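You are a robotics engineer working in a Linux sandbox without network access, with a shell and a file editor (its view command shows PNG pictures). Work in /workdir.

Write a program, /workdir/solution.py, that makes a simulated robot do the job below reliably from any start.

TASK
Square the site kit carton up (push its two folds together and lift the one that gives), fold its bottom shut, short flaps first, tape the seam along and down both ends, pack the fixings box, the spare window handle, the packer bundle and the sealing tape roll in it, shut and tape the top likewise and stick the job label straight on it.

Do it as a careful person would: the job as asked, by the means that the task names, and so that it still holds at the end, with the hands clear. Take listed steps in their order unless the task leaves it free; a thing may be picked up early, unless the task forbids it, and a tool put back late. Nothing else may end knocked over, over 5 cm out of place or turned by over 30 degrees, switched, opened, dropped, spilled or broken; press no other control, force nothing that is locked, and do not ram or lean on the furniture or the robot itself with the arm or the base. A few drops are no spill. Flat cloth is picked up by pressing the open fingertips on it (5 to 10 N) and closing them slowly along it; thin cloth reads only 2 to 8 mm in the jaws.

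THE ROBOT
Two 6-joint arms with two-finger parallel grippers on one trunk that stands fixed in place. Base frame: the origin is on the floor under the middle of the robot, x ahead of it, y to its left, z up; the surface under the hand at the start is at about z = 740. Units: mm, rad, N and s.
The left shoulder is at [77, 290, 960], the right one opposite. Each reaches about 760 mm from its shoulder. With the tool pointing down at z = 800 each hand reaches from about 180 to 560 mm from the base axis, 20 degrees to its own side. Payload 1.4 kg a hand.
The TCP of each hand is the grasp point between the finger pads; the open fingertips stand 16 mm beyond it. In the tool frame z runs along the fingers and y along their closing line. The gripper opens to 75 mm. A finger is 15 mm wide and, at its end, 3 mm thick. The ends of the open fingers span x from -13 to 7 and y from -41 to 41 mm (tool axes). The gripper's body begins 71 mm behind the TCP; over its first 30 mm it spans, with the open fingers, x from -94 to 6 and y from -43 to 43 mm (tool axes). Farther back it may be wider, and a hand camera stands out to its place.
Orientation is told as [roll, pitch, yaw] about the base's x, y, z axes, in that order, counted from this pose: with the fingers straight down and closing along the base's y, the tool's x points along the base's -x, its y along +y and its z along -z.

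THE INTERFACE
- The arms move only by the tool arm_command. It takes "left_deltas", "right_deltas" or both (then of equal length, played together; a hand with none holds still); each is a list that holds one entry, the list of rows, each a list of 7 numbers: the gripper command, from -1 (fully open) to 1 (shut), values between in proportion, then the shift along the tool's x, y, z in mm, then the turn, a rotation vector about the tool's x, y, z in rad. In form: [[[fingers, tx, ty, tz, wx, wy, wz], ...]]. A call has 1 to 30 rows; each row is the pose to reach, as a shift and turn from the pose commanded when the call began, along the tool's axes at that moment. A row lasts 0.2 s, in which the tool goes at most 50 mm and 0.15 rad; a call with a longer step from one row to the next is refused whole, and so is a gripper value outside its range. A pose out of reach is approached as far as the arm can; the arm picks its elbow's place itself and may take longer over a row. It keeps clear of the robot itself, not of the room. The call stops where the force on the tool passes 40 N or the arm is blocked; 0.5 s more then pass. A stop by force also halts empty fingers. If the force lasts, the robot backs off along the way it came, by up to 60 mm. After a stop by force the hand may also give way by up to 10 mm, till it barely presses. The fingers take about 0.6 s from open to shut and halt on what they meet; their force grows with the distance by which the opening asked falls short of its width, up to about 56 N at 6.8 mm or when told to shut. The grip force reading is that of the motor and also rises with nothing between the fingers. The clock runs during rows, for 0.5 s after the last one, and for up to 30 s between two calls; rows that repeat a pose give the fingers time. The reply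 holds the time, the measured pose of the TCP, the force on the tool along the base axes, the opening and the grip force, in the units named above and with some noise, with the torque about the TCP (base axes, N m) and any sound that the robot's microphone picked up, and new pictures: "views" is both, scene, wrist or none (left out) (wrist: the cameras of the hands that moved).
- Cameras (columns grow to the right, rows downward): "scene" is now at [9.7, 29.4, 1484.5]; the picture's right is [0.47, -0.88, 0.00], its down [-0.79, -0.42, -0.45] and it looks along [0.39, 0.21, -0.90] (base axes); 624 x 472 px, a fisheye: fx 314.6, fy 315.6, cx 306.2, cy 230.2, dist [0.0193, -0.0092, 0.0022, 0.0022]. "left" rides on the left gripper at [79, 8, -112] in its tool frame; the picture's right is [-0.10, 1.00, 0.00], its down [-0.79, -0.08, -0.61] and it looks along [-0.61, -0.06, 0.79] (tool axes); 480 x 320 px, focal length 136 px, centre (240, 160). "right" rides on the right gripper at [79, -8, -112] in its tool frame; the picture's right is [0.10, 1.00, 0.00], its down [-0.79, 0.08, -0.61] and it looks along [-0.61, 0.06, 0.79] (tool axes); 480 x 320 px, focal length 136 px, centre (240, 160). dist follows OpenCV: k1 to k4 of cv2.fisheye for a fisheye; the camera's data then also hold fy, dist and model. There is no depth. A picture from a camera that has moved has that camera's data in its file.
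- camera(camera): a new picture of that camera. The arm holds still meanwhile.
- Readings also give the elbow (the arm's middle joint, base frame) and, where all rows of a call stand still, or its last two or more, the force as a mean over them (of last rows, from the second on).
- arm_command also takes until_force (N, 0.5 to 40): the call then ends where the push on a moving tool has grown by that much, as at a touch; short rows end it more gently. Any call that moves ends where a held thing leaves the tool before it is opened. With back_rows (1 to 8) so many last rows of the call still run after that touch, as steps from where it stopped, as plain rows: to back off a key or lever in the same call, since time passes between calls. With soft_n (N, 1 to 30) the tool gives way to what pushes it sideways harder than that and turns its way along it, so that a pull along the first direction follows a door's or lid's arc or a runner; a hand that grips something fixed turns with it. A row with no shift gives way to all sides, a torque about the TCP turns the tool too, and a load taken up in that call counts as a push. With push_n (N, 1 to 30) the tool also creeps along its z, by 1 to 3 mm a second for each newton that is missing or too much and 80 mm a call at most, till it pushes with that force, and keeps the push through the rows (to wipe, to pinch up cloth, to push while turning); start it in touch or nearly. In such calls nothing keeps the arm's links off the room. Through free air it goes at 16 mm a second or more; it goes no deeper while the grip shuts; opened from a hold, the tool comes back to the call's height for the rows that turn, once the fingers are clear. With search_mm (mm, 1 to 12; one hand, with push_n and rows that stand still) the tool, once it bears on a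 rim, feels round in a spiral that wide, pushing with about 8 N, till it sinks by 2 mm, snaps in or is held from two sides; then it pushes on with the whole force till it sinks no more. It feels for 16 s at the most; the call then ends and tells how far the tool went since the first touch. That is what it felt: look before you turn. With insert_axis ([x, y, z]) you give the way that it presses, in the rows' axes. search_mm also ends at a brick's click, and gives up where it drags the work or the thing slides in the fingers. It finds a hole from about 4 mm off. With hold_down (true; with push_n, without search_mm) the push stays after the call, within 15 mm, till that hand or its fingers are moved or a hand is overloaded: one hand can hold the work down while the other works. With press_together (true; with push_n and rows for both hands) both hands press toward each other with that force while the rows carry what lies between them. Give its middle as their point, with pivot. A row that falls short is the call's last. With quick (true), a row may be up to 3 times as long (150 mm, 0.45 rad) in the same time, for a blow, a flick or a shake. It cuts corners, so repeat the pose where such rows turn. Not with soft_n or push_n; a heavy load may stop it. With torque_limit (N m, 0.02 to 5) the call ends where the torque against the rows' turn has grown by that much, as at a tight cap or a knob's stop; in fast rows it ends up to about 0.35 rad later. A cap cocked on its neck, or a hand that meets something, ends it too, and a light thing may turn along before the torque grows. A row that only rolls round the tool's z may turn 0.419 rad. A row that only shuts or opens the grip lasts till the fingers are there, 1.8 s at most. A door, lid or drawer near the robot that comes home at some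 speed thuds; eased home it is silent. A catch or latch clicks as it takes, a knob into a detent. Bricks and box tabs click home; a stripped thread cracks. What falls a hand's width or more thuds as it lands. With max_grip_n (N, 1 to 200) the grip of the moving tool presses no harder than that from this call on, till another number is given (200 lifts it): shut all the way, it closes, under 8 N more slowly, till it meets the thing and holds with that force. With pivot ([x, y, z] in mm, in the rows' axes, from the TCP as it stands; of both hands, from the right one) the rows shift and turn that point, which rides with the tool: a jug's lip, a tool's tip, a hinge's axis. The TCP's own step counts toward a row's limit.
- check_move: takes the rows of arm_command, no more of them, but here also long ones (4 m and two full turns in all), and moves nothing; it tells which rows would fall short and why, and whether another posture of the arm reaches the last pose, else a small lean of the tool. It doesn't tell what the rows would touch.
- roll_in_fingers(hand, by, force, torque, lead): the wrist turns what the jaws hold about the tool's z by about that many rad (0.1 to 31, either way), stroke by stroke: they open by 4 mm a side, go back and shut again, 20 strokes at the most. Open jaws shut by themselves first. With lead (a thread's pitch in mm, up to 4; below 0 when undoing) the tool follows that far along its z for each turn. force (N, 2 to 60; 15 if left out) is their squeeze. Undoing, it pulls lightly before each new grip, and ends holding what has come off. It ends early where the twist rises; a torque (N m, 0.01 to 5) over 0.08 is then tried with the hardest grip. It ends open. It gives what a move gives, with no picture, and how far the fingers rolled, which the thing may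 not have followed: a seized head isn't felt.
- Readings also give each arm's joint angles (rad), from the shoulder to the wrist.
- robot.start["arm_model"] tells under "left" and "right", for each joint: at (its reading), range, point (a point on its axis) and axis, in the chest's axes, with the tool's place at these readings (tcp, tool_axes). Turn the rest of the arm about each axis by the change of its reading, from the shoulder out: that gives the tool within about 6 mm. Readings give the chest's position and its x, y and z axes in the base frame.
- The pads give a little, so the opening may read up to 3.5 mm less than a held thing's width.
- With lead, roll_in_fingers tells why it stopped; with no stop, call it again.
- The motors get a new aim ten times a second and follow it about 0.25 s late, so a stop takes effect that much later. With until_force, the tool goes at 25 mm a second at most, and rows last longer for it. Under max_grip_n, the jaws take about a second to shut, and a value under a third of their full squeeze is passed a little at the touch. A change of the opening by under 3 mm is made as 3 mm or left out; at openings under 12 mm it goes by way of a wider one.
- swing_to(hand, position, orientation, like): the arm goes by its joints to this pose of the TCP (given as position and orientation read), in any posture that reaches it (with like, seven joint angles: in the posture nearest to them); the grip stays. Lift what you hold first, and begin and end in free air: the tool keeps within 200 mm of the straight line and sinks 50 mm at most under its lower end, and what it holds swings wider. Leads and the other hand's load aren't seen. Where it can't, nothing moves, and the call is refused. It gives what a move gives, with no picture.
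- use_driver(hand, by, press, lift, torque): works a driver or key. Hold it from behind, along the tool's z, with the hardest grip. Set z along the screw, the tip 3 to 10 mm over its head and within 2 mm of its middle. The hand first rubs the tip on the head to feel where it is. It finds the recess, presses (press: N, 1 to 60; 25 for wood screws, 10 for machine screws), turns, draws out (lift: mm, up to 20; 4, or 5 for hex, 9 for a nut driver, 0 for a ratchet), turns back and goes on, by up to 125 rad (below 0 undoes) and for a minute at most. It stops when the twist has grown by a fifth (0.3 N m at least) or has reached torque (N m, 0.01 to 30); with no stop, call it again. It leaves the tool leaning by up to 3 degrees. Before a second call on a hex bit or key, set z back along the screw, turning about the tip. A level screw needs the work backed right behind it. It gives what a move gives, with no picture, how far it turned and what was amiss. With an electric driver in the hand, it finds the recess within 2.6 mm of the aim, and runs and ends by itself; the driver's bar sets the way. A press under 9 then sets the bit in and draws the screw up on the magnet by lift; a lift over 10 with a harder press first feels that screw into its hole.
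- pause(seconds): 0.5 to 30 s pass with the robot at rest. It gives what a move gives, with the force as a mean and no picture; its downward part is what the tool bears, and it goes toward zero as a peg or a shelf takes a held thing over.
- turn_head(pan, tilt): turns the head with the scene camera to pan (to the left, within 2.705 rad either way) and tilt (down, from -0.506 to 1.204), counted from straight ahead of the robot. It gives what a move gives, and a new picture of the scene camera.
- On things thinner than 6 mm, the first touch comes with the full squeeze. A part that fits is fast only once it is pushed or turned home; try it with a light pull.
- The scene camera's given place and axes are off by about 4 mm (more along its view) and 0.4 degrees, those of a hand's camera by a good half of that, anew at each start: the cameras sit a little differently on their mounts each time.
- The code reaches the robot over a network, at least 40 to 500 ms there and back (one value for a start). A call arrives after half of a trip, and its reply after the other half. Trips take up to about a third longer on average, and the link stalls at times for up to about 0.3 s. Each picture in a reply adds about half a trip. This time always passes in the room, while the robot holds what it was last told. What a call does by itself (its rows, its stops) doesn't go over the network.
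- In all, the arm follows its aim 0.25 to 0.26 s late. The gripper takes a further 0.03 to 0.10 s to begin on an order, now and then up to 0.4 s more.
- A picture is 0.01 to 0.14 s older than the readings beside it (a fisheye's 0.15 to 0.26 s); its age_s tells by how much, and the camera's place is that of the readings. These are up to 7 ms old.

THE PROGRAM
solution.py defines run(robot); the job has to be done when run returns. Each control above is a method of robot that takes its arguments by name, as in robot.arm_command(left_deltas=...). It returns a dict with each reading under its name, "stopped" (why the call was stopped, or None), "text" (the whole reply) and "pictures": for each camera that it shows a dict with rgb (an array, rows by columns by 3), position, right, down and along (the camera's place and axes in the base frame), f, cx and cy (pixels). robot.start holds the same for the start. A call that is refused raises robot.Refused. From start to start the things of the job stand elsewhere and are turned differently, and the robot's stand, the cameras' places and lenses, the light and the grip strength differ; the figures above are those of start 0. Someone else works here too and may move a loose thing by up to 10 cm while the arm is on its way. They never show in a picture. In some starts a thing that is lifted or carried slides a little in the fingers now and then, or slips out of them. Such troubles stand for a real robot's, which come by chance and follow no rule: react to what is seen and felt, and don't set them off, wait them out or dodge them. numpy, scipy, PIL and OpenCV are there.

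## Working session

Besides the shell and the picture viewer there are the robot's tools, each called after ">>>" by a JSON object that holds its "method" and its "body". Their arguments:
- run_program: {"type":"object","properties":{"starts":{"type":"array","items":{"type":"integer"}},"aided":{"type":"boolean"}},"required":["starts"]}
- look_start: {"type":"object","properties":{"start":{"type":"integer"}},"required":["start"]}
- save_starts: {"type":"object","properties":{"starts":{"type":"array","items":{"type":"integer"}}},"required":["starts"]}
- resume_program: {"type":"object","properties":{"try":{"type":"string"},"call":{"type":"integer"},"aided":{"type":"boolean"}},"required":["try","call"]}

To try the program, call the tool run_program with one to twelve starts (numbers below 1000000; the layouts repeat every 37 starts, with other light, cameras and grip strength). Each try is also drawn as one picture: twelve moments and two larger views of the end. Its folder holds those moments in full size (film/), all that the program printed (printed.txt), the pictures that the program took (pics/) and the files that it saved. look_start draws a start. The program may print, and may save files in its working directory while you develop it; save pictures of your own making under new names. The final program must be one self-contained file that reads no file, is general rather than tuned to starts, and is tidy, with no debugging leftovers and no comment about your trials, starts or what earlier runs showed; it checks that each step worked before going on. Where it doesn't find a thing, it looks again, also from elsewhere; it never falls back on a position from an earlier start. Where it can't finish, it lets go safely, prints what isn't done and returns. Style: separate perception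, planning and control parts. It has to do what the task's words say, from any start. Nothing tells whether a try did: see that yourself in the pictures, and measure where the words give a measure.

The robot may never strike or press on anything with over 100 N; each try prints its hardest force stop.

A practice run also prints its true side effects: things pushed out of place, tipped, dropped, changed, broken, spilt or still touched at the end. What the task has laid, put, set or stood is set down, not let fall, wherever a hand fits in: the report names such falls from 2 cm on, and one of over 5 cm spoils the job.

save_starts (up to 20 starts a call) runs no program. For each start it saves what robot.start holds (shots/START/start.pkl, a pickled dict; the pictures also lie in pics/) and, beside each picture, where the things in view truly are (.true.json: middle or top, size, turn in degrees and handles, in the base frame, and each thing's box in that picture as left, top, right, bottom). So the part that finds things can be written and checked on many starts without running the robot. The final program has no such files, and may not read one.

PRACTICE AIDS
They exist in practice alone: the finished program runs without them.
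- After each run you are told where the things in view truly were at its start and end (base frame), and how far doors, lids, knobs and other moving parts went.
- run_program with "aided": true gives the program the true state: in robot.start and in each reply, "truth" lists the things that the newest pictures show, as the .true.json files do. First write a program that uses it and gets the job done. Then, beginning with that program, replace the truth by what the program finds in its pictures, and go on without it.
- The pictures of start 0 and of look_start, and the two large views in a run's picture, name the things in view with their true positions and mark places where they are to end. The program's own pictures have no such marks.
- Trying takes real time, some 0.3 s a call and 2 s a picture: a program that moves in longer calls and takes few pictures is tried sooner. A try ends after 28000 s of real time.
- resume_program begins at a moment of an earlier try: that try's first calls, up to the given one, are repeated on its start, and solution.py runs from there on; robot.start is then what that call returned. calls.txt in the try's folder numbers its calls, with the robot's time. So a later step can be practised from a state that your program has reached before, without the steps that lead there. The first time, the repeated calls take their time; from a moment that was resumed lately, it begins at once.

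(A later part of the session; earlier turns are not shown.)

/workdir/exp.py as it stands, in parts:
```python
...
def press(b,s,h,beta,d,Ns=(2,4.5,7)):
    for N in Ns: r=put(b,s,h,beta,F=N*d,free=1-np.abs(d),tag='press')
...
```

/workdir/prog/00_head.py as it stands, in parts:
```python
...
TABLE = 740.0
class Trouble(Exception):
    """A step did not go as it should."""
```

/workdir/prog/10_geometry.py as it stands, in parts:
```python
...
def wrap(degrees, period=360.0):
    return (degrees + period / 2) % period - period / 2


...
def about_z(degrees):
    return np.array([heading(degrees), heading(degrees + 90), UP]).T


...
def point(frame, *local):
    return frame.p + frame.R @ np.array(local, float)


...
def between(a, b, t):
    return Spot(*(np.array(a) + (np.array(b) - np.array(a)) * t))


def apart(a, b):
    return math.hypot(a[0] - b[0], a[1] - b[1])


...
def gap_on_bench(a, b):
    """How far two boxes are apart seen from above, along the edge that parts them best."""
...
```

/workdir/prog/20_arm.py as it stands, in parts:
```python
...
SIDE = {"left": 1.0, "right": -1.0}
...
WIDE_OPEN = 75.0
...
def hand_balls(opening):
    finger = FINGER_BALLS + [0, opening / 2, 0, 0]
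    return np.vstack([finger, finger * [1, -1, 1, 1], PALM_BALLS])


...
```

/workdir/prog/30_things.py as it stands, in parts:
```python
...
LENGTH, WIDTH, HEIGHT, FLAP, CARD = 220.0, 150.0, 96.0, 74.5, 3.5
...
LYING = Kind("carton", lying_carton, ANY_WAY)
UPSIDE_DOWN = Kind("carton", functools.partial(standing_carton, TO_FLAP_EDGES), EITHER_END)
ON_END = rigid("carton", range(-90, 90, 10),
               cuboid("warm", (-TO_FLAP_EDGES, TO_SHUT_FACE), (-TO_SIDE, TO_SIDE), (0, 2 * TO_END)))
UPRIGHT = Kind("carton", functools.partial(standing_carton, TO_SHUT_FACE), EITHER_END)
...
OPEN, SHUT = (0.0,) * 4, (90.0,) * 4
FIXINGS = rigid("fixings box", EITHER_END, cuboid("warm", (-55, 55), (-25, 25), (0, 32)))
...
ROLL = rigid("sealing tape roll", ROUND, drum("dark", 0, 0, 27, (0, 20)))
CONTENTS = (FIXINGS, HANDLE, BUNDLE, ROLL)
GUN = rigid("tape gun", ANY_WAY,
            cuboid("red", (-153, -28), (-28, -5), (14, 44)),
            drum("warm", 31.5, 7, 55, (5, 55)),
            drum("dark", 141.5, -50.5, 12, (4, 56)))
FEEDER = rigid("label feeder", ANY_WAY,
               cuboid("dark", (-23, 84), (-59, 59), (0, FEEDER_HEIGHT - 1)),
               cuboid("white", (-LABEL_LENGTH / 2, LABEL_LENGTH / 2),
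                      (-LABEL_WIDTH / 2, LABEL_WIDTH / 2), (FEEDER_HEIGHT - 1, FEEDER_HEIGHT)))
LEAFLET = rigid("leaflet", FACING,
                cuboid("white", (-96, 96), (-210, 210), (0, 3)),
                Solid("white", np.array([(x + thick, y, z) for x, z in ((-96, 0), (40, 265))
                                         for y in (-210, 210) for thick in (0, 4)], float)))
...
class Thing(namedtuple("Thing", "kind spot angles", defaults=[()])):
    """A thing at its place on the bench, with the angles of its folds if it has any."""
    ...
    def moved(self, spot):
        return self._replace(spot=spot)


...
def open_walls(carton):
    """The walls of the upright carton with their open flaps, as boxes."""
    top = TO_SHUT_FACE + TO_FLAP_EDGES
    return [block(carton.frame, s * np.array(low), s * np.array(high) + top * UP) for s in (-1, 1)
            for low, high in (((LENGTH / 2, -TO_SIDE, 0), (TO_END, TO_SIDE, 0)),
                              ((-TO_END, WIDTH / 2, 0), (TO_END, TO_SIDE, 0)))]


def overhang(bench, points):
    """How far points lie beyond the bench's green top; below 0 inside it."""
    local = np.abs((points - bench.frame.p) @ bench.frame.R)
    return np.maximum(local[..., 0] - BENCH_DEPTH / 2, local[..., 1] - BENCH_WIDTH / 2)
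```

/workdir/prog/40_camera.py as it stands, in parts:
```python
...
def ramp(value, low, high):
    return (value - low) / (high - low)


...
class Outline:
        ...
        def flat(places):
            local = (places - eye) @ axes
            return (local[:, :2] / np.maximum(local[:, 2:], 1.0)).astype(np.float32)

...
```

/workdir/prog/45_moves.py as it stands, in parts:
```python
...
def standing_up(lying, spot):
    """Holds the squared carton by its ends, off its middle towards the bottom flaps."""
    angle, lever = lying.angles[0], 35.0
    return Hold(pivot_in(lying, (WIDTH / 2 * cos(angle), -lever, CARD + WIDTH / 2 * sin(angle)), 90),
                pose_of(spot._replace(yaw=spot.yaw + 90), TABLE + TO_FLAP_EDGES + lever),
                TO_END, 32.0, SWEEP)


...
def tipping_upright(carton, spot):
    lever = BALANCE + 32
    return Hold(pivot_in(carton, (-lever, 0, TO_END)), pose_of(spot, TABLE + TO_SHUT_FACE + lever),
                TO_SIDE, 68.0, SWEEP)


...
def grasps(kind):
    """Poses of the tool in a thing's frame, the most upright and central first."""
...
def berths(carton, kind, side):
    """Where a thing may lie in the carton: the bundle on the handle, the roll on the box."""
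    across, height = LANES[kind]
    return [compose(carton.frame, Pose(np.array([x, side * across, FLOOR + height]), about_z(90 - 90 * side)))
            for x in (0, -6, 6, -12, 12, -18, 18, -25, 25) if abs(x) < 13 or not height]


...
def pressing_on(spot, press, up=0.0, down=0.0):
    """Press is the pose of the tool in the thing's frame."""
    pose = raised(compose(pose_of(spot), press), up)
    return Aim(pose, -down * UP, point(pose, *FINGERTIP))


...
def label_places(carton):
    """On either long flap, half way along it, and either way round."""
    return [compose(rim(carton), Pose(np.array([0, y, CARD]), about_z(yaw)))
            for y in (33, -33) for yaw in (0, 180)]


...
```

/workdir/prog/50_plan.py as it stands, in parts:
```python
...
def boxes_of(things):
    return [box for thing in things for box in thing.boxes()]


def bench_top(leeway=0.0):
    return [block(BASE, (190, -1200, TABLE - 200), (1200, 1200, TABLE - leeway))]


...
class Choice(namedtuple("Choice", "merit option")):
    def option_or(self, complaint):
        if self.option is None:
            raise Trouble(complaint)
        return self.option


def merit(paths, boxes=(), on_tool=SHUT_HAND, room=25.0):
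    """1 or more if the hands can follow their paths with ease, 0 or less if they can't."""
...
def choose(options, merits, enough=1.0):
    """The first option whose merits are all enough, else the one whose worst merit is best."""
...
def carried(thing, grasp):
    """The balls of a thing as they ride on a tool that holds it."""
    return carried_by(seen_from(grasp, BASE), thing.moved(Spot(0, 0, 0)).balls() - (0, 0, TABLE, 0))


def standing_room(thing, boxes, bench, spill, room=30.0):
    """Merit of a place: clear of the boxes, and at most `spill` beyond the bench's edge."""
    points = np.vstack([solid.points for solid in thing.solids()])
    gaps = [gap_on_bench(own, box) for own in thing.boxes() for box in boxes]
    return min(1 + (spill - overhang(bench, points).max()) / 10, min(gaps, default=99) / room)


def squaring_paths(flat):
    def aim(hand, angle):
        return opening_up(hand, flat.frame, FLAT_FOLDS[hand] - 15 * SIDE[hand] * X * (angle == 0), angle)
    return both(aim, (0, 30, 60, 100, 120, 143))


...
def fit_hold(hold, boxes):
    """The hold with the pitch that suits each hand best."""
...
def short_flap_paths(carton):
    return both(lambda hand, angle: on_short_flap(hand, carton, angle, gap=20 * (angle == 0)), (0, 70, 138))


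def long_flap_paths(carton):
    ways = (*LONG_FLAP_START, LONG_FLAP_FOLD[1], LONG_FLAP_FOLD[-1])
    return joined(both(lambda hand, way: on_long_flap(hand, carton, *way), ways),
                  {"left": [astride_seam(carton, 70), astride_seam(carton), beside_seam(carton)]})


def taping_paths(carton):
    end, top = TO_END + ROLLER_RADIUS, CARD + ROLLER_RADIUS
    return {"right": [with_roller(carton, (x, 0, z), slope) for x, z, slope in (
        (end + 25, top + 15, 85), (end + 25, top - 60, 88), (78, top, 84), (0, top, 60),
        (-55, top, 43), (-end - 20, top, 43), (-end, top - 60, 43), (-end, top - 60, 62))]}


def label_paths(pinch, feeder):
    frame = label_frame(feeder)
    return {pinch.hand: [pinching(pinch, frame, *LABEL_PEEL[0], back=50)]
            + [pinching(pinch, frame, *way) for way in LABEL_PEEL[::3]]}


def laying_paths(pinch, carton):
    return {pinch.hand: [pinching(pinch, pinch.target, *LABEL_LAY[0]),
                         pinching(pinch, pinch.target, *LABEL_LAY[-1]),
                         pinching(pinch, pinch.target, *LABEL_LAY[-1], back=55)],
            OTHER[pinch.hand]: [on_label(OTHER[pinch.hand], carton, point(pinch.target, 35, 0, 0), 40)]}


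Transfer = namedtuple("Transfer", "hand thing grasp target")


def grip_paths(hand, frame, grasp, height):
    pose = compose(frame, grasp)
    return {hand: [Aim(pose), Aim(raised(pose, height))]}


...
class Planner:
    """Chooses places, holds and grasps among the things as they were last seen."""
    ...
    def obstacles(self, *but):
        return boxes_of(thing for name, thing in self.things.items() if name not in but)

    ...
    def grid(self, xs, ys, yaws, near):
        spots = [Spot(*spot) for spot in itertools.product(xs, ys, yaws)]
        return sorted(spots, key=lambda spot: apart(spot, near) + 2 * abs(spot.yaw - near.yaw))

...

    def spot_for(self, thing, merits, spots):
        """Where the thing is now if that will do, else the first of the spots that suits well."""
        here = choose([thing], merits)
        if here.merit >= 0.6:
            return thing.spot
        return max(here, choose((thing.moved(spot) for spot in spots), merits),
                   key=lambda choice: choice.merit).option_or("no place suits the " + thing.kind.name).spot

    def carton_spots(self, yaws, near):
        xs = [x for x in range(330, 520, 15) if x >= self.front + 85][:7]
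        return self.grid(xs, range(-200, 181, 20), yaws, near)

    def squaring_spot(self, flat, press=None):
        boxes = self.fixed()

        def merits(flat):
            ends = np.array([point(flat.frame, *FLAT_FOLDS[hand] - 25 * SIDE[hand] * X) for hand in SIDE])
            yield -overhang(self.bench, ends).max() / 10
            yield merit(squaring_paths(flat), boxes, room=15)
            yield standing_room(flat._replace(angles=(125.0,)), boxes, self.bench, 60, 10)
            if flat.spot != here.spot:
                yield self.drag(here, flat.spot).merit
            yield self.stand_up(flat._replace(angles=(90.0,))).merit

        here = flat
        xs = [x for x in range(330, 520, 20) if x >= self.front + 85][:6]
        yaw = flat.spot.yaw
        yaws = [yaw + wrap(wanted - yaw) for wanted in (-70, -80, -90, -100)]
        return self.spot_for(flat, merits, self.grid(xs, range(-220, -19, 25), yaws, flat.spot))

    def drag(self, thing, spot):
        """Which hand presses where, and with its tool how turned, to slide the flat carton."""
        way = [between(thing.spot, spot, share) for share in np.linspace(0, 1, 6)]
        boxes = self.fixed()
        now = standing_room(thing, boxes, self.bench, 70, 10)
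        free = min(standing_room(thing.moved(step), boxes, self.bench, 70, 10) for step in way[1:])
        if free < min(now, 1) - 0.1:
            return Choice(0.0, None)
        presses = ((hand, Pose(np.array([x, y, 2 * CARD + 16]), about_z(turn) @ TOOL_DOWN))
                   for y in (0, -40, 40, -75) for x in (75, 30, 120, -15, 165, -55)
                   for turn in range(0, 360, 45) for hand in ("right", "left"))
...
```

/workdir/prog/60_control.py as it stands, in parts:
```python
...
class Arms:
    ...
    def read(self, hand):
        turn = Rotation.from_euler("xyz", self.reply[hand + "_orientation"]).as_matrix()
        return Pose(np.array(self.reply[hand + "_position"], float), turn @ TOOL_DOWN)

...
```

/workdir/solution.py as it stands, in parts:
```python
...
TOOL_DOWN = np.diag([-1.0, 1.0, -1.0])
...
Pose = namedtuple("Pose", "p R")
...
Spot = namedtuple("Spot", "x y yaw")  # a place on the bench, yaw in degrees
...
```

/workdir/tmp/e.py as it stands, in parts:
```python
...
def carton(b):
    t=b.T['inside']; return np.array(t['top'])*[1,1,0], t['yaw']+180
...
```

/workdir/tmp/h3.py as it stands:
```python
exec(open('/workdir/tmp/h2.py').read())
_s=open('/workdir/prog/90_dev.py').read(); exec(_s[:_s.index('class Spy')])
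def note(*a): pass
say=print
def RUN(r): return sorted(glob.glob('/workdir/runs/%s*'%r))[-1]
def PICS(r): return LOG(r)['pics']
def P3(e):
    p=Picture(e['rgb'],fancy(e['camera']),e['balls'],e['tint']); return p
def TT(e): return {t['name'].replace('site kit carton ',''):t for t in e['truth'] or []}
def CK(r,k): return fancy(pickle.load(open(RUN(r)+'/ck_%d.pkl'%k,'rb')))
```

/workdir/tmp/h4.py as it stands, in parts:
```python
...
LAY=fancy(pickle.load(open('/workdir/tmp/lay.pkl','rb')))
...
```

```bash
cd /workdir; wc -c exp.py exp_sq.py exp_turn.py exp_tape3.py; cat exp_sq.py; cat exp.py
```

```text
17740 exp.py
 1917 exp_sq.py
 3385 exp_turn.py
12218 exp_tape3.py
35260 total
TIP=np.array([-3,0,16.])
def square(b,over=143,log=True):
    robot=b.r
    b.head(-0.2,1.0)
    b.g['left']=b.g['right']=1
    tp=lambda h:b.pose(h)[0]+b.pose(h)[1]@TIP
    t=b.T['inside']; a=rad(t['yaw']); ex=np.array([np.cos(a),np.sin(a),0]); ey=np.cross(UP,ex)
    o=np.array(t['top'])*[1,1,0]+42*ey+740*UP
    A=o-110*ex; B=o+110*ex; C=B+150*ex
    def L(p,F=0*UP,tL=35):
        RL=framey(-UP*np.cos(rad(tL))+ex*np.sin(rad(tL))+0.1*ey,-ex); return load('left',p-RL@TIP,RL,F,p)
    def Rr(p,F=0*UP,tR=12,s=0,ty=0.1):
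        RR=framey(-UP*np.cos(rad(tR))-ex*np.sin(rad(tR))+ty*ey,-ex); return load('right',p-RR@(TIP+[0,0.42*s,-s]),RR,F,p)
    b.go(left=L(A-20*ex+50*UP),right=Rr(C+20*ex+50*UP))
    b.go(left=L(A-18*ex+2*UP,-3*UP),right=Rr(C+18*ex+2*UP,-3*UP),step=8)
    a=A+(tp('left')-A)*UP; c=C+(tp('right')-C)*UP
    b.go(left=L(a+10*ex,3*ex-3*UP),right=Rr(c-10*ex,-3*ex-3*UP),step=4)
    a=tp('left'); c=tp('right')
    b.go(left=L(a,18*ex-4*UP),right=Rr(c,-18*ex),step=5); a=tp('left'); c=tp('right')
    arc=lambda th:c+150*((np.cos(rad(th))-1)*ex+np.sin(rad(th))*UP)
    def at(th):
        N=np.interp(th,[0,10,30,60,105,145],[18,16,9,6,5,2]); T=np.interp(th,[0,55],[1,4])
        e=np.cos(rad(th))*ex+np.sin(rad(th))*UP; n=np.cos(rad(th))*UP-np.sin(rad(th))*ex
        F=-N*e+T*n
        tl=np.interp(th,[40,90],[35,50]); tr=np.interp(th,[30,100],[12,-25]); s=np.interp(th,[20,70],[0,20])
        l=L(a,-(F@ex)*ex-4*UP,tl) if th<=100 else L(a-(th-100)*4*ex+(th-100)*2.5*UP,tL=50)
        return l,Rr(arc(th),F,tr,s,np.interp(th,[30,100],[0.1,0.4]))
    last=0
    for th in (12,30,60,85,100,115,130,over):
        w=[at(x) for x in np.linspace(last,th,6)]; last=th
        b.go(left=[x[0] for x in w],right=[x[1] for x in w],step=6)
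        if log: b.st('th%d'%th); b.snap(tag='th%d'%th)
    b.go(right=[at(x)[1] for x in (130,110)]+[Rr(arc(100)+50*UP+20*ex,tR=0,ty=0.4)],step=10); b.snap(tag='free')
def s_quarter(b):
    t=b.T['inside']; a=rad(t['yaw']); ex=np.array([np.cos(a),np.sin(a),0]); ey=np.cross(UP,ex)
    c=np.array(t['top'])+42*ey
    b.go(left=(np.array([380,250,950.]),rpy([-0.5,0,0])),right=(np.array([380,-250,980.]),rpy([0.5,0,0])))
    quarter(b,c,-ex,np.array([390,0,0.]),Y,864)
def s_creep(b):
    c,a=carton(b); e=dirv(a); zh=914; f=np.cross(e,UP)
    def at(h,phi,r=58,F=0,gap=0):
        s=SG[h]; a=rad(phi); n=np.cos(a)*s*e+np.sin(a)*UP; u=np.cos(a)*UP-np.sin(a)*s*e
        P=c*[1,1,0]+zh*UP+110*s*e+r*u+(5+gap)*n-20*f; tl=rad(np.interp(phi,[0,60,130,170],[50,35,18,5]))
        R=framey(-np.cos(tl)*UP-np.sin(tl)*s*e,e); return load(h,P-R@TIP,R,-F*n,P)
    both(b,lambda h,t:at(h,0,gap=25),[0]); b.st('ready')
    both(b,lambda h,t:at(h,t,F=min(3,t/15)),np.linspace(0,90,9),step=6); b.st('90'); b.snap(tag='90')
    for k in range(2): b.wait(15); b.st('held'); b.snap(tag='held')
    both(b,lambda h,t:at(h,t,gap=15),[60,20],step=25); b.snap(tag='free'); b.wait(2); b.snap(tag='free'); b.wait(10); b.snap(tag='free')
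    for ov,hold in ((135,0),(135,0),(135,30),(160,0)):
        both(b,lambda h,t:at(h,t,F=3),np.linspace(40,ov,9),step=6); b.st('%d'%ov); b.snap(tag='%d'%ov)
        if hold: b.wait(hold); b.st('held'); b.snap(tag='held')
        both(b,lambda h,t:at(h,t,gap=15),[100,70,40],step=25); b.snap(tag='free'); b.wait(2); b.snap(tag='free'); b.wait(10); b.snap(tag='free')
    print(b.last['left_position'],b.cmd['left'][0],b.guess('left')[0],b.cmd['right'][0],b.guess('right')[0])
    for k,v in b.T.items(): print(v)

def s_yaw(b):
    c0,a0=carton(b); a0=(a0%180); c1=np.array([412,0,0.]); a1=-12; ztop=988
    def at(t,up=0):
        c=c0+(c1-c0)*t; e=dirv(a0+(a1-a0)*t); n=np.cross(UP,e)
        R=framey(-UP*np.cos(rad(35))+e*np.sin(rad(35)),n); return c-77*n-70*e+(ztop-14+up)*UP,R
    b.go(left=(np.array([330,300,1000.]),rpy([-0.6,0,0])))
    b.grip(right=50); jgo(b,'right',*at(0,38)); b.go(right=at(0),step=10); b.st('over flap')
    b.grip(right=0,n=5,max_grip_n=20); b.st('pinched')
    b.go(right=[at(t,4) for t in np.linspace(0,1,9)]+[at(1,-3)],step=10,astep=0.07); b.st('yawed')
    b.grip(right=50); b.go(right=at(1,38)); b.snap(tag='yawed')
def s_longs(b):
    if DRY: b.T['inside']=dict(top=[410,-10,906],yaw=-10)
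    c,a=carton(b); e=dirv(a); e*=np.sign(e[0]); m=np.cross(UP,e); zh=914; b.v.update(c=c,e=e,m=m)
    def at(h,y,z,tl,F=0*UP,x=0):
        s=SG[h]; P=c+(zh+z)*UP+y*s*m+x*e; tl=rad(tl)
        R=framey(-np.cos(tl)*UP-np.sin(tl)*s*m+0.5*e,m); return load(h,P-R@TIP,R,-F[0]*s*m-F[2]*UP,P)
    b.grip(left=0,right=0,max_grip_n=200)
    X={'left':-20,'right':-20}; V=lambda a,c:np.array([a,0,c])
    both(b,lambda h,t:at(h,115,t,25,x=-20),[100,52]); b.st('ready')
    both(b,lambda h,t:at(h,t[0],52,t[1],V(t[2],0),-20),[(78,15,2),(65,15,6),(25,28,4)],step=5); b.st('broke'); b.snap(tag='broke')
    both(b,lambda h,t:at(h,t[0],t[1],35,V(t[2],4),-20+t[3]*(X[h]+20)),[(26,30,2,0.5),(22,6,0,1)],step=6); b.st('shut'); b.snap(tag='shut')
    b.wait(10)
    both(b,lambda h,t:at(h,t[0],t[1],35,x=X[h]),[(28,30),(40,62),(110,85)],step=8); b.snap(tag='free')
    b.go(left=(np.array([330,250,1000.]),rpy([-0.6,0,0])))
def hold(b,x,y,up=0,F=0,lean=87):
    c,e,m=(b.v[k] for k in 'cem'); P=c+x*e+y*m+(916+up)*UP
    R=frame(-UP*np.cos(rad(lean))-m*np.sin(rad(lean))+0.15*e,-UP); return load('left',P-R@[6,0,14],R,-F*UP,P+(40 if y<0 else 10)*m)
def s_gun(b):
    b.head(-0.6,1.0)
    jgo(b,'right',np.array([300,-330,980.]),rpy([0,0,-0.3])); b.snap()
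    b.T['red tape gun']=dict(centre=[494,-465,769],yaw=3)
    t=b.T['red tape gun']; c=np.array(t['centre']); G=yawm(rad(t['yaw'])); print(c,t['yaw'])
    def tool(c,G,grip,up=0,W=0): return load('right',c+G@grip[0]+up*UP,G@grip[1],W*UP,c+G@[15,0,0]+up*UP)
    g1=gun_grip(rad(25),-65); b.grip(right=70)
    b.go(right=tool(c,G,g1,80)); b.go(right=tool(c,G,g1,-5),step=10); b.grip(right=0,n=4); b.st('gripped')
    c2=c+[-90,10,0]; az=np.arctan2(c2[1]+300-100,c2[0]-60-60)
    G2=yawm(az+rad(82)); print('turn to',np.degrees(az)+82)
    b.go(right=[tool(c,G,g1,0,5),tool(c,G,g1,25,5),tool(c2,G2,g1,25,5),tool(c2,G2,g1,0,5),tool(c2,G2,g1,-5,0)],step=10,astep=0.08); b.st('turned')
    b.grip(right=70); b.go(right=tool(c2,G2,g1,110)); b.snap()
    if DRY or 1: b.T['red tape gun']=dict(centre=c2,yaw=np.degrees(az)+82)
    t=b.T['red tape gun']; c=np.array(t['centre']); G=yawm(rad(t['yaw'])); print(c,t['yaw'])
    g2=gun_grip(rad(15),-55,True); p,R=tool(c,G,g2,110); print(ik('right',p,R))
    jgo(b,'right',p,R)
    b.go(right=tool(c,G,g2,-5),step=10); b.grip(right=0,n=4); b.st('gripped'); b.snap('right','held')
    b.go(right=[tool(c,G,g2,0,5),tool(c,G,g2,150,5)],step=15); b.st('lifted'); b.v['grip']=g2
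def gun(b,s,h,beta,F=0*UP,y=0):
    c,e,m=(b.v[k] for k in 'cem'); t=-e; G=gun_axes(t,rad(beta)); P=c+s*t+h*UP+y*m+b.v.get('off',0)
    p,R=gun_tool(P,G,b.v['grip']); return load('right',p,R,F,P,5*UP,P+G@([15,0,0]-ROLLER))
def guntruth(b):
    b.snap(); t=b.T['red tape gun']; p,R=b.pose('right'); G=R@b.v['grip'][1].T
    print('  gun',t['centre'],t.get('yaw'),t.get('tilt'),t.get('handles'),'model',p-G@b.v['grip'][0],p+G@([-94,-16.5,0]-b.v['grip'][0]),'roller',p+G@(ROLLER-b.v['grip'][0]))
def s_hold(b):
    b.head(-0.1,1.0); c,a=carton(b); e=dirv(a); e*=np.sign(e[0]); b.v.update(c=c,e=e,m=np.cross(UP,e))
    b.grip(left=0); b.go(left=[hold(b,20,80,up=75),hold(b,20,-28,up=65)]); b.snap('left','above')
    b.go(left=[hold(b,20,-28,up=20,F=4),hold(b,20,-25,F=18)],step=6); b.st('held'); b.snap('left','held'); b.snap(tag='held')
    c,a=carton(b); e=dirv(a); e*=np.sign(e[0]); b.v.update(c=c,e=e,m=np.cross(UP,e))
def s_ready(b):
    jgo(b,'right',*gun(b,-150,950,60,y=-90),n=14); b.st('side'); guntruth(b)
    pass
def roller(b):
    p,R=b.pose('right'); G=R@b.v['grip'][1].T; c,e,m=(b.v[k] for k in 'cem'); P=p+G@(ROLLER-b.v['grip'][0]); t=-e
    return np.array([(P-c)@t,(P-c)@m,P[2]]),np.degrees(np.arctan2(-G[2,0],-G[:,0]@t)),np.degrees(np.arcsin(G[2,2])),np.degrees(np.arcsin(G[:,2]@t))
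def push(b):
    p,R=b.pose('right'); G=R@b.v['grip'][1].T; c,e,m=(b.v[k] for k in 'cem'); at=lambda x:p+G@(x-b.v['grip'][0])
    F=b.feel('right',at(ROLLER),5*UP,at(np.array([15,0,0]))); return np.array([-F@e,F@m,F[2]])
def servo(b,s,h,beta,a=None,N=0,tag=''):
    "a: 0 first wall, 90 top, 180 second wall"
    c,e,m=(b.v[k] for k in 'cem'); B=np.array([-e,m,UP]).T
    F=np.zeros(3)
    if a is not None:
        a=rad(a); n=np.array([np.cos(a),0,-np.sin(a)]); t=np.array([np.sin(a),0,np.cos(a)])
        b.v['T']=T=np.clip(0.5*b.v.get('T',0)+0.5*push(b)@t,0,12); F=N*n+T*t
    b.v['y']=y=np.clip(b.v.get('y',0)-0.4*roller(b)[0][1],-25,25) if tag!='seek' else 0
    b.go(right=gun(b,s,h,beta,B@F,y),step=5,astep=0.04)
    r=roller(b); print('  #%d %s aim %.0f %.0f b%.0f | at'%(b.n,tag,s,h,beta),r[0].round(),'b%.0f roll%.0f yaw%.0f'%r[1:],'push',push(b).round(1),'L',b.pose('left')[0].round(),b.last.get('heard',''))
    return r[0]
def s_first(b):
    s=-160
    while s<-80:
        s+=8; r=servo(b,s,868,88,tag='seek')
        if push(b)[0]>1.0 or DRY: break
    r=servo(b,r[0],868,88,0,4,'press'); s0=r[0]; b.v['s0']=s0
    h=868
    while h<950 and r[0]<s0+11: h+=6; r=servo(b,s0+max(0,r[0]-s0),h,88,0,3.5,'up')
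    guntruth(b); b.v['h0']=h0=r[2]-2
    for k in range(4): r=servo(b,s0+24+8*k,h0,85,90,3+k,'top')
    guntruth(b)
def s_side(b):
    b.go(left=[hold(b,20,-28,up=12),hold(b,10,55,up=12)],step=10); b.snap(tag='released')
    b.go(left=hold(b,10,50,F=18),step=6); b.st('side'); b.snap(tag='side'); b.snap('left','side')
def s_along(b):
    s=b.v['s0']+48; s1=b.v['s0']+227+12
    while s<s1-30:
        s+=15; r=servo(b,s,b.v['h0'],np.interp(s,[-90,-40,60],[83,75,48]),90,6,'along')
    guntruth(b); b.snap('left','along')
def s_second(b):
    s0=b.v['s0']; s1=s0+251; h0=b.v['h0']; s=100; r=roller(b)[0]
    while s<s1-18: s+=6; r=servo(b,s,h0,45,90,3,'over')
    for a in (110,135,160,180): r=servo(b,s1-12+10*np.sin(rad(a)-np.pi/2),h0-12+10*np.cos(rad(a)-np.pi/2),45,tag='corner')
    h=h0-12
    for N in (0.5,1,2,3,3,3,3): h-=7; r=servo(b,s1,h,45,180,N,'down')
    guntruth(b); b.v.update(s1=s1,h1=h)
def s_cut(b):
    for be in (50,55,60,65,70,75): r=servo(b,b.v['s1'],b.v['h1'],be,180,3,'tilt')
    guntruth(b)
    for k in range(1,12):
        r=servo(b,b.v['s1']+8*k,b.v['h1']-2*k,70,tag='pull')
    guntruth(b)
    b.go(right=gun(b,b.v['s1']+30,b.v['h1']+20,50,y=-160),step=15);b.snap(); b.snap('left')
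def look(b,h,eye,at,roll):
    "put the wrist camera at eye, looking at a point"
    best=None
    for r,v in [(r,v) for r in np.arange(-180,180,15) for v in ([-.15,0,1],[0,.7,1],[0,-.7,1],[-.5,1,1],[-.5,-1,1],[-1,1.6,1],[-1,-1.6,1])]:
        Rc=frame(np.array(at,float)-eye,-UP)@rot([0,0,rad(r)]); R=Rc@frame(v,[1,0,0]).T; p=eye-R@[79,0,-112]; m=margin(h,p,R)
        if p[2]>950 and (best is None or m>best[0]): best=(m,p,R)
    print('look',best[0]); jgo(b,h,*best[1:]); b.snap(h,'look')
def s_look(b):
    b.go(left=hold(b,10,55,up=60)); b.snap()
    c,e,m=(b.v[k] for k in 'cem')
    look(b,'left',c-260*e+150*m+1020*UP,c-113*e+890*UP,0)
    look(b,'left',c+130*m+1150*UP,c+890*UP,0)
def put(b,s,h,beta,y=0,F=0*UP,free=(1,1,1),tol=None,tag='',n=8):
    c,e,m=(b.v[k] for k in 'cem'); B=np.array([-e,m,UP]).T
    for k in range(n):
        tr=b.v.setdefault('trim',np.zeros(3))
        b.go(right=gun(b,s+tr[0],h+tr[2],beta,B@F,y+tr[1]),step=6,astep=0.04,hold=1)
        r=roller(b); err=([s,y,h]-r[0])*np.array(free); b.v['trim']=tr+np.clip(0.6*err,-6,6)
        print('  #%d %s aim %.0f %.0f %.0f b%.0f | at'%(b.n,tag,s,y,h,beta),r[0].round(1),'b%.0f r%.0f y%.0f'%r[1:],'tr',tr.round(),'F',push(b).round(1),b.last.get('heard',''))
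        if tol is None or np.abs(err).max()<tol or DRY: break
    return r[0]
S_,Z_=np.array([1.0,0,0]),np.array([0,0,1.0])
def touch(b,P,beta,d,step,far=60):
    P=np.array(P,float); fr=1-np.abs(d); P=P+8*d; r=put(b,P[0],P[2],beta,free=fr,tag='touch'); slow=0
    for k in range(int(far/step)):
        P=P+step*d; r2=put(b,P[0],P[2],beta,free=fr,tag='touch'); slow=slow+1 if (r2-r)@d<0.3*step else 0; r=r2
        if slow>=2 or (DRY and k>2): break
    return r
def press(b,s,h,beta,d,Ns=(2,4.5,7)):
    for N in Ns: r=put(b,s,h,beta,F=N*d,free=1-np.abs(d),tag='press')
def s_first(b):
    put(b,-140,955,78); put(b,-85,950,85,tag='over',tol=3); h0=touch(b,[-85,0,950],85,-Z_,3)[2]; b.v['h0']=h0
    put(b,-85,h0+15,85); put(b,-150,h0+15,85); put(b,-150,h0-60,88,tol=3)
    s0=touch(b,[-150,0,h0-60],88,S_,5)[0]; b.v['s0']=s0
    press(b,s0,h0-60,88,S_); guntruth(b)
    for h in (-50,-40,-32,-25,-20): put(b,s0,h0+h,88,F=7*S_,free=(0,1,1),tag='up')
    press(b,s0,h0-20,88,S_,(3,0))
    put(b,s0-4,h0+4,86); put(b,s0+20,h0+4,85,tol=2)
    press(b,s0+20,h0,85,-Z_); guntruth(b)
    for s in (32,48): put(b,s0+s,h0,84,F=-7*Z_,free=(1,1,0),tag='top')
def s_along(b):
    s0,h0=b.v['s0'],b.v['h0']
    for s in (70,95,120,145,170,195,212,223,229): r=put(b,s0+s,h0,np.interp(s,[48,180],[84,43]),F=-7*Z_,free=(1,1,0),tag='along')
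    h0=b.v['h0']=r[2]
def s_second(b):
    s0,h0=b.v['s0'],b.v['h0']
    press(b,s0+229,h0,43,-Z_,(3,0)); put(b,s0+262,h0+2,43); put(b,s0+272,h0-20,43,tol=2)
    s1=touch(b,[s0+272,0,h0-20],43,-S_,4)[0]; b.v['s1']=s1
    press(b,s1,h0-21,43,-S_,(1.5,3,5,7)); guntruth(b)
    for h in (-30,-40,-50,-60): put(b,s1,h0+h,43,F=-7*S_,free=(0,1,1),tag='down')
def s_cut(b):
    s1,h0=b.v['s1'],b.v['h0']
    for be in (48,53,58,63,68):
        put(b,s1,h0-60,be,F=-5*S_,free=(0,1,1),tag='tilt')
        if 'snap' in str(b.last.get('heard')): break
    press(b,s1,h0-60,be,-S_,(2,0)); put(b,s1+30,h0-50,50); put(b,s1+30,h0-50,50,y=-70); b.snap()
    b.go(left=hold(b,10,55,up=60)); c,e,m=(b.v[k] for k in 'cem')
    look(b,'left',c-230*e+130*m+1000*UP,c-113*e+890*UP,0)
    look(b,'left',c+130*m+1150*UP,c+890*UP,0)
    look(b,'left',c+190*e+130*m+980*UP,c+113*e+890*UP,0)
def s_park(b):
    c=np.array([494,-465,769.])+[-90,10,0]; az=np.arctan2(c[1]+300-100,c[0]-60-60); G=yawm(az+rad(82)); g=b.v['grip']
    tool=lambda up,W:load('right',c+G@g[0]+up*UP,G@g[1],W*UP,c+G@[15,0,0]+up*UP)
    b.go(right=[gun(b,165,960,40,y=-40),gun(b,0,990,50,y=-60),gun(b,-140,960,60,y=-130)]); jgo(b,'right',*tool(150,5),n=14)
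    b.go(right=[tool(0,5),tool(-5,0)],step=10); b.grip(right=70); b.go(right=tool(110,0)); jgo(b,'right',np.array([300,-330,980.]),rpy([0,0,-0.3])); b.snap()
def lab(b,x,z=0,tilt=10,y=0,side=1):
    c,a=b.v['lab']; f=dirv(a+90); return c+x*f+y*np.cross(UP,f)+z*UP, framey(f*np.cos(rad(tilt))-UP*np.sin(rad(tilt)),side*UP)
def s_peek(b):
    t=b.T['job label']; b.v['lab']=(np.array(t['centre']),t['yaw']); print(t,b.T['label feeder'])
    b.grip(left=40); b.go(left=(np.array([450,260,1000.]),rpy([0,-0.6,0]))); jgo(b,'left',*lab(b,-120,60,20,side=1)); b.snap('left','high')
    b.go(left=lab(b,-100,0,10,side=1),hold=1); b.snap('left','level'); b.st('level')
    b.go(left=lab(b,-55,0,10,side=1),hold=1,step=8); b.snap('left','in'); b.st('in')
def ltruth(b,tag):
    QUIET.append(1); b.snap('left',tag); b.snap(tag=tag); QUIET.pop(); t=b.T['job label']; print(tag,'label',t['centre'],t['yaw'],t.get('tilt'),t['foot_top_z'],b.last.get('heard'),'hand',b.pose('left')[0].round(),b.feel('left',b.pose('left')[0]).round(1),'carton',b.T['inside']['top'])
def s_pinch(b):
    b.head(0.2,0.9)
    b.go(left=lab(b,-57,14,10,side=1),hold=1,step=8); b.grip(left=16); ltruth(b,'ready')
    b.grip(left=0,n=5); ltruth(b,'pinched')
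    b.go(left=lab(b,-57,30,10,side=1),hold=1,step=4); ltruth(b,'up')
    b.go(left=lab(b,-50,60,10,side=1),hold=1,step=4); ltruth(b,'up')
    b.go(left=lab(b,-50,110,10,side=1),hold=1,step=6); ltruth(b,'up')
    b.go(left=lab(b,-150,160,10,side=1),hold=1,step=12); ltruth(b,'free')
def s_lay(b):
    b.head(0.1,1.05); c,a=carton(b); e=dirv(a); e*=np.sign(e[0]); m=np.cross(UP,e); top=915.5+11; b.v.update(c=c,e=e,m=m)
    def at(x,z,tl): return c+x*e+33*m+(top+z)*UP, framey(e*np.cos(rad(tl))-UP*np.sin(rad(tl)),UP)
    b.go(left=(b.cmd['left'][0]+[-100,-50,40],b.cmd['left'][1])); jgo(b,'left',*at(-48,80,5)); ltruth(b,'above')
    for w in ((-48,45,5),(-51,30,12),(-55,16,20),(-57,8,24)): b.go(left=at(*w),step=4,astep=0.04,hold=1)
    ltruth(b,'lay')
def s_rel(b):
    c,e,m=(b.v[k] for k in 'cem'); top=915.5+11
    def at(x,z,tl): return c+x*e+33*m+(top+z)*UP, framey(e*np.cos(rad(tl))-UP*np.sin(rad(tl)),UP)
    def pr(x,z,F=0,y=35):
        P=c+x*e+y*m+(915.5+z)*UP; R=framey(-UP+0.7*m+0.1*e,m); return load('right',P-R@TIP,R,-F*UP,P)
    b.grip(right=0); jgo(b,'right',*pr(35,60,y=-60)); b.go(right=[pr(35,20),pr(35,0,6)],step=6,hold=1); ltruth(b,'press'); b.st()
    b.grip(left=8); ltruth(b,'open')
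    for w in ((-65,10,24),(-75,12,24),(-90,18,24),(-110,40,24)): b.go(left=at(*w),step=3,hold=1); ltruth(b,'out')
    b.go(left=(np.array([300,250,1000.]),rpy([0,-0.6,0])))
    b.go(right=[pr(35,0,5),pr(-50,0,5),pr(-50,20)],step=6,hold=1); ltruth(b,'wiped')
    b.go(right=pr(-50,60,y=-150)); ltruth(b,'done'); print(b.T['job label'])
def s_flip(b):
    if not DRY: b.head(0,1.05)
    c,a=carton(b); e=dirv(a); e*=np.sign(e[0]); m=np.cross(UP,e)
    b.grip(left=0,right=0); b.go(left=(np.array([380,250,980.]),rpy([-0.5,0,0])),right=(np.array([380,-250,980.]),rpy([0.5,0,0])))
    def clamp(h,c,e,p,out=0,F=0,W=0):
        s=SG[h]; f=np.cross(e,UP); d=np.cos(p)*f-np.sin(p)*UP; R=framey(-s*e+d,e); P=c+s*(78.5+out)*e
        return load(h,P-R@TIP,R,-s*F*e+W*UP,P)
    def turn(c0,e0,c1,e1,top,F=8):
        both(b,lambda h,t:clamp(h,c0+t*UP,e0,rad(50),40),[80,0]); b.st('beside')
        both(b,lambda h,t:clamp(h,c0,e0,rad(50),0,F),[0],step=5); b.st('squeeze'); b.snap(tag='squeeze')
        def at(h,t):
            c=c0+(c1-c0)*min(1,t/0.7); c[2]=np.interp(t,[0,.5,.7,1],[c0[2],top,top,c1[2]])
            return clamp(h,c,unit(e0+(e1-e0)*t),rad(np.interp(t,[0,0.1,0.7,1],[50,50,115,115])),0,F,np.interp(t,[0,.1,.9,1],[0,1.5,1.5,-1]))
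        for t0,t1 in ((0,.3),(.3,.5),(.5,.7),(.7,1)): both(b,at,np.linspace(t0,t1,4),step=8,astep=0.06); b.st('t'); b.snap(tag='mid')
        both(b,lambda h,t:clamp(h,c1,e1,rad(115),25),[0],step=6)
        both(b,lambda h,t:clamp(h,c1+t[0]*UP,e1,rad(t[1]),60),[(0,115),(60,80)]); b.snap(tag='free')
    turn(c-70*e+852*UP,m,np.array([430,0,923.5]),Y,965)
    for k,v in b.T.items(): print(v)
    turn(np.array([430-35,0,853.5]),Y,np.array([400,0,838]),Y,905)
def s_lift(b):
    if not DRY: b.head(0,1.05)
    b.go(left=(np.array([380,250,980.]),rpy([-0.5,0,0])),right=(np.array([380,-250,980.]),rpy([0.5,0,0])))
    for op,al,sg,p,F in ((50,28,1,80,8),(0,28,1,80,8),(50,28,-1,80,8),(50,10,1,80,8),(50,28,1,80,14)):
        c,a=carton(b); e=dirv(a); e*=np.sign(e[0]); m=np.cross(UP,e); c=c+858*UP
        def clamp(h,c,out=0,F=0):
            s=SG[h]; d=np.cos(rad(p))*e-np.sin(rad(p))*UP; R=frame(-s*m*np.cos(rad(al))+d*np.sin(rad(al)),sg*d); P=c+s*(78.5+out)*m
            return load(h,P-R@[-10 if sg>0 else 5,0,16],R,-s*F*m,P)
        b.grip(left=op,right=op); [jgo(b,h,*clamp(h,c+100*UP,60)) for h in SG]
        both(b,lambda h,t:clamp(h,c,30),[0]); both(b,lambda h,t:clamp(h,c,0,F),[0],step=5); b.st('sq'); b.snap('left','sq')
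        both(b,lambda h,t:clamp(h,c+30*UP,0,F),[0],step=5); b.st('up'); b.snap(tag='up %s'%((op,al,sg,F),)); b.snap('left','up')
        both(b,lambda h,t:clamp(h,c,0,F),[0],step=5); both(b,lambda h,t:clamp(h,c+t*UP,60),[0,100]); b.snap()
def run(robot):
    b=Bot(robot)
    b.do('square',square,log=False); b.do('quarter',s_quarter); b.do('creep',s_creep); b.do('yaw',s_yaw); b.do('longs',s_longs)
    b.do('gun',s_gun); b.do('hold',s_hold); b.do('ready',s_ready); b.do('first',s_first); b.do('side',s_side); b.do('along',s_along); b.do('second',s_second); b.do('cut',s_cut)
    b.do('park',s_park); b.do('flip',s_flip)
```

```bash
cd /workdir; python3 - <<'E'
s=open('prog/50_plan.py').read()
a=s.index('def standing_room'); b=s.index('def squaring_paths')
s=s[:a]+'''def standing_room(thing, boxes, bench, room=30.0):
    """Merit of a place: well within the bench's edge and clear of the boxes."""
    own = thing.boxes()
    near = [(a, b) for a in own for b in boxes if apart(a.centre, b.centre)
            < np.linalg.norm(a.half[:2]) + np.linalg.norm(b.half[:2]) + 2 * room]
    return min(ramp(-overhang(bench, own[0].centre), 40, 95),
               min((gap_on_bench(a, b) for a, b in near), default=2 * room) / room)


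'''+s[b:]
a=s.index('    def spot_for'); 
s=s[:a]+'''    def spot_for(self, thing, merits, spots):
        """Where the thing is now if that will do, else the first of the spots that suits well."""
        here = choose([thing], merits)
        if here.merit >= 0.6:
            return thing.spot
        best = choose((thing.moved(spot) for spot in spots), merits)
        return (best if best.merit > 1.6 * here.merit else here).option_or(
            "no place suits the " + thing.kind.name).spot

    def carton_spots(self, yaws, near):
        xs = [x for x in range(360, 520, 15) if x >= self.front + 55][:6]
        return self.grid(xs, range(-160, 161, 20), yaws, near)

    def squaring_spot(self, flat):
        boxes = self.fixed()

        def merits(there):
            ends = np.array([point(there.frame, *FLAT_FOLDS[hand] - 25 * SIDE[hand] * X) for hand in SIDE])
            yield -overhang(self.bench, ends).max() / 10
            yield merit(squaring_paths(there), boxes, room=15)
            yield standing_room(there._replace(angles=(125.0,)), boxes, self.bench, 10)
            lift = standing_up(there._replace(angles=(90.0,)), Spot(max(420, self.front + 75), 0, -85))
            yield fit_hold(lift, boxes).merit
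            if there is not flat:
                yield self.drag(flat, there.spot).merit

        xs = [x for x in range(380, 520, 20) if x >= self.front + 55][:5]
        yaws = [flat.spot.yaw + wrap(yaw - flat.spot.yaw) for yaw in (-70, -80, -90, -100)]
        return self.spot_for(flat, merits, self.grid(xs, range(-200, 1, 25), yaws, flat.spot))

    def drag(self, thing, spot):
        """Which hand presses where, and with its tool how turned, to slide the flat carton."""
        way = [between(thing.spot, spot, share) for share in np.linspace(0, 1, 6)]
        boxes = self.fixed()
        now = standing_room(thing, boxes, self.bench, 10)
        free = min(standing_room(thing.moved(step), boxes, self.bench, 10) for step in way[1:])
        if free < min(now, 0.5) - 0.1:
            return Choice(0.0, None)
        presses = ((hand, Pose(np.array([x, y, 2 * CARD + 16]), about_z(turn) @ TOOL_DOWN))
                   for y in (0, -40, 40, -75) for x in (75, 30, 120, -15, 165, -55)
                   for turn in range(0, 360, 45) for hand in ("right", "left"))
        return choose(presses, lambda press: [merit(
            {press[0]: [pressing_on(step, press[1], up) for step, up in ((way[0], 45), (way[2], 0), (way[-1], 45))]},
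            boxes, hand_balls(WIDE_OPEN))])

    def shift(self, hold_to, landings, merits=lambda landed: ()):
        """The best of some ways for the carton to land, with the hold that takes it there."""
        def all_merits(landed):
            yield standing_room(landed, boxes, self.bench)
            yield fit_hold(hold_to(landed.spot), boxes).merit
            yield from merits(landed)

        boxes = self.fixed()
        best = choose(landings, all_merits)
        return best._replace(option=best.option and Shift(
            fit_hold(hold_to(best.option.spot), boxes).option, best.option))

    def stand_up(self, lying):
        spots = self.carton_spots((-62, -75, -88), Spot(420, -40, -62))[:150]
        return self.shift(functools.partial(standing_up, lying),
                          (Thing(UPSIDE_DOWN, spot, OPEN) for spot in spots),
                          lambda carton: [merit(short_flap_paths(carton), self.fixed())])

    def carry(self, carton, spot):
        """The first of one or two shifts that take the standing carton to a spot."""
        def straight(start):
            return self.shift(functools.partial(carrying, start, by_ends=False), [start.moved(spot)])

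        best = straight(carton)
        halfway = between(carton.spot, spot, 0.5)
        by_ends = carton.spot.yaw < -50
        if best.merit < 0.5:
            stops = self.carton_spots((-38, -46, -54) if by_ends else (halfway.yaw,), halfway)[:120]
            best = max(best, self.shift(functools.partial(carrying, carton, by_ends=by_ends),
                                        map(carton.moved, stops), lambda stop: [straight(stop).merit]),
                       key=lambda choice: choice.merit)
        return best

    def taping_spot(self, carton):
        boxes = self.fixed()
        no_gun = self.obstacles("carton", GUN.name, *(kind.name for kind in CONTENTS))
        gun = np.vstack([carried(self.things[GUN.name], TAPING_GRASP), hand_balls(GRIPS[GUN].width)])

        def merits(carton):
            yield standing_room(carton, boxes, self.bench)
            yield merit(long_flap_paths(carton), boxes)
            if carton.kind is UPRIGHT:
                yield merit(short_flap_paths(carton), boxes)
            yield merit(taping_paths(carton), no_gun, gun)

        return self.spot_for(carton, merits, self.carton_spots((-14, -19, -24, -30), carton.spot))

    def packing_spot(self, carton):
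        def merits(carton):
            walls = open_walls(carton)
            yield standing_room(carton, self.fixed(), self.bench)
            for kind in (ROLL, FIXINGS):
                hand = hand_balls(GRIPS[kind].width + 6)
                yield choose(itertools.product(itertools.islice(grasps(kind), 50), berths(carton, kind, 1)),
                             lambda o: [merit(grip_paths("left", o[1], o[0], TABLE + 195 - o[1].p[2]),
                                              walls, hand, 6)]).merit

        return self.spot_for(carton, merits, self.carton_spots((-15, -25, -35), carton.spot))

    def tip_on_end(self, carton):
        spots = self.carton_spots((-12, 0), Spot(420, carton.spot.y / 2, -12))[:90]
        return self.shift(functools.partial(tipping_on_end, carton), (Thing(ON_END, spot) for spot in spots),
                          lambda on_end: [fit_hold(tipping_upright(on_end, on_end.spot), self.fixed()).merit])

    def tip_upright(self, carton):
        spots = self.carton_spots((-20, -10, 0), Spot(400, carton.spot.y, -20))[:90]
        return self.shift(functools.partial(tipping_upright, carton),
                          (Thing(UPRIGHT, spot, OPEN) for spot in spots))

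    def labelling(self, carton):
        feeder, fixed = self.things[FEEDER.name], self.fixed()
        around = boxes_of([carton, self.things[LEAFLET.name]]) + bench_top(8)

        def merits(pinch):
            yield merit(laying_paths(pinch, carton), fixed, room=15)
            yield merit(label_paths(pinch, feeder), around, hand_balls(30), 15)

        return choose((Pinch(hand, turn, roll, target)
                       for turn in (0, -15, 15, -30, 30, -45, 45, -60, 60) for hand in SIDE
                       for roll in (1, -1) for target in label_places(carton)), merits)

    def labelling_spot(self, carton):
        def merits(carton):
            yield standing_room(carton, self.fixed(), self.bench, 15)
            yield self.labelling(carton).merit

        return self.spot_for(carton, merits, self.carton_spots((-25, 0), carton.spot)[::3])
'''
s=s.replace('''Transfer = namedtuple("Transfer", "hand thing grasp target")
''','''Transfer = namedtuple("Transfer", "hand thing grasp target")
Shift = namedtuple("Shift", "hold landed")
''')
open('prog/50_plan.py','w').write(s)
E
cat > tmp/pl.py <<'E'
exec(open('/workdir/tmp/h4.py').read())
def f(s): return '%3.0f,%4.0f,%3.0f'%tuple(s)
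def go(n):
    L=LAY[n]; T=dict(L['things']); P=Planner(L['bench'],T); o='%2d fr%3.0f F %s'%(n,P.front,f(T['carton'].spot)); t0=time.process_time(); tm=[]
    def tk():
        nonlocal t0; t=time.process_time(); tm.append(t-t0); t0=t
    def carry(c,pick):
        nonlocal o
        for k in range(3):
            s=pick(c)
            if s==c.spot: return c
            m,sh=P.carry(c,s); o+=' >%s(%.1f)'%(f(sh.landed.spot) if sh else f(s),m)
            if not sh: raise Trouble('carry')
            c=sh.landed
        raise Trouble('loop')
    try:
        c=T['carton']; s=P.squaring_spot(c); tk()
        if s!=c.spot: o+=' drag %s'%f(s)
        m,sh=P.stand_up(Thing(LYING,s,(90.,))); tk(); c=sh.landed; o+=' up %s(%.1f)'%(f(c.spot),m)
        c=carry(c._replace(angles=(85,85,0,0)),P.taping_spot); tk()
        m,sh=P.tip_on_end(c._replace(angles=SHUT)); c=sh.landed; o+=' end %s(%.1f)'%(f(c.spot),m)
        m,sh=P.tip_upright(c); c=sh.landed; o+=' upr %s(%.1f)'%(f(c.spot),m); tk()
        o+=' P'; c=carry(c,P.packing_spot); tk(); o+=' T'; c=carry(c,P.taping_spot); tk()
        o+=' L'; c=carry(c._replace(angles=SHUT),P.labelling_spot); m,p=P.labelling(c); o+=' %s %d(%.1f)'%(p.hand[0],p.turn,m); tk()
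    except Exception as e: o+=' FAIL %r'%e
    return o+' t '+' '.join('%.0f'%x for x in tm)
if __name__=='__main__':
    from multiprocessing import Pool
    with Pool(2) as p:
        for o in p.imap(go,[int(a) for a in sys.argv[1:]] or range(37)): print(o,flush=True)
E
OMP_NUM_THREADS=1 OPENBLAS_NUM_THREADS=1 timeout 560 python3 tmp/pl.py 0 1 2 3 7 11 13 15 17 31 33 20
```

```text
 0 fr259 F 486,-178,-76 drag 460,-175,-80 up 405, -20,-62(1.1) >420, -20,-24(1.5) end 390,  40,-12(1.0) upr 375,  40,-20(1.1) P >360, 100,-15(1.1) T >435, -40,-19(1.8) L l -45(1.4) t 0 0 0 1 2 3 0
 1 fr207 F 480, -70,-103 drag 420, -75,-90 up 405, -20,-75(1.1) >375, -80,-46(1.2) >360,-120,-14(1.6) end 375,  20,-12(0.9) upr 405,  20,-20(1.5) P >360, 100,-15(1.4) T >390, 120,-30(0.8) L l -45(1.5) t 0 0 3 1 3 6 0
 2 fr258 F 486,-290,-106 drag 420,-200,-100 up 405, -20,-75(1.1) >405, -20,-46(1.0) >420, -20,-24(1.0) end 390,  40,-12(1.0) upr 405,  40,-20(1.1) P >360, 100,-15(1.1) T >435, -60,-19(1.2) L >420,-120,  0(2.0) l -60(1.1) t 0 0 0 1 2 2 2
 3 fr313 F 455, -35,-91 up 420, -40,-88(1.2) >420, -40,-54(1.2) >420, -40,-24(1.2) end 420,  60,-12(0.6) upr 420,  60,-20(1.2) P >405, 160,-35(0.9) T >450, -20,-24(1.0) L l 0(1.2) t 0 0 0 1 4 1 0
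 7 fr314 F 444,-242, 26 drag 440,-200,-80 up 420, -40,-75(1.2) >420, -40,-46(1.2) >420, -40,-24(1.2) end 420,  60,-12(0.6) upr 420,  60,-20(1.2) P >405, 160,-35(0.9) T >450, -80,-24(1.0) L l -45(1.4) t 0 0 0 1 4 1 0
11 fr363 F 516,-266,-66 drag 500,-200,-90 up 465, -40,-75(1.1) >450, -40,-46(0.8) >450, -20,-24(0.8) end 495, -20,-12(0.9) upr 465, -20,-20(1.1) P >435, 160,-35(0.6) T >450, -80,-24(0.8) L >480,-120,-25(1.4) l -60(1.7) t 0 0 2 0 7 1 1
13 fr367 F 474, -98,-60 drag 480, -75,-80 up 465, -40,-75(1.1) >450, -20,-46(0.8) >450, -20,-24(0.8) end 495, -20,-12(0.9) upr 465, -20,-20(1.1) P >435, 160,-35(0.5) T >450, -20,-24(0.8) L l 0(1.2) t 0 0 2 0 7 1 0
15 fr367 F 524,-206,-98 drag 500,-200,-90 up 465, -40,-75(1.1) >450, -20,-46(0.8) >450, -20,-24(0.8) end 495, -20,-12(0.9) upr 465, -20,-20(1.1) P >435, 160,-35(0.6) T >450, -20,-24(0.8) L l -45(1.6) t 0 0 3 0 8 1 0
17 fr368 F 536,-121,-89 up 465, -40,-75(1.0) >450, -20,-46(0.8) >450, -20,-24(0.8) end 495, -20,-12(0.9) upr 465, -20,-20(1.0) P >435, 160,-35(0.5) T >450,   0,-24(0.8) L l -30(1.1) t 0 0 3 0 8 1 0
31 fr220 F 391,-267,  6 drag 380, -75,-70 up 390, -40,-62(0.6) >390,-100,-24(1.1) end 375,  20,-12(1.0) upr 360,  80,-20(0.8) P T >435,-120,-24(0.9) L l -60(2.0) t 1 1 0 1 0 3 0
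33 fr365 F 557,-251,-122 drag 500,-200,-90 up 465, -40,-75(1.1) >450, -20,-46(0.8) >450, -20,-24(0.8) end 495, -20,-12(0.9) upr 465, -20,-20(1.1) P >435, 160,-35(0.6) T >450, -20,-24(0.8) L l -30(1.1) t 0 0 3 0 7 1 0
20 fr218 F 430,-151,-91 drag 400,-125,-90 up 405, -20,-75(1.1) >405, -20,-46(1.7) >420, -20,-24(1.7) end 375,  20,-12(1.1) upr 405,   0,-20(1.1) P >360, 160,-15(0.8) T >435, -40,-30(1.2) L l -60(1.6) t 0 0 0 1 3 2 0
```

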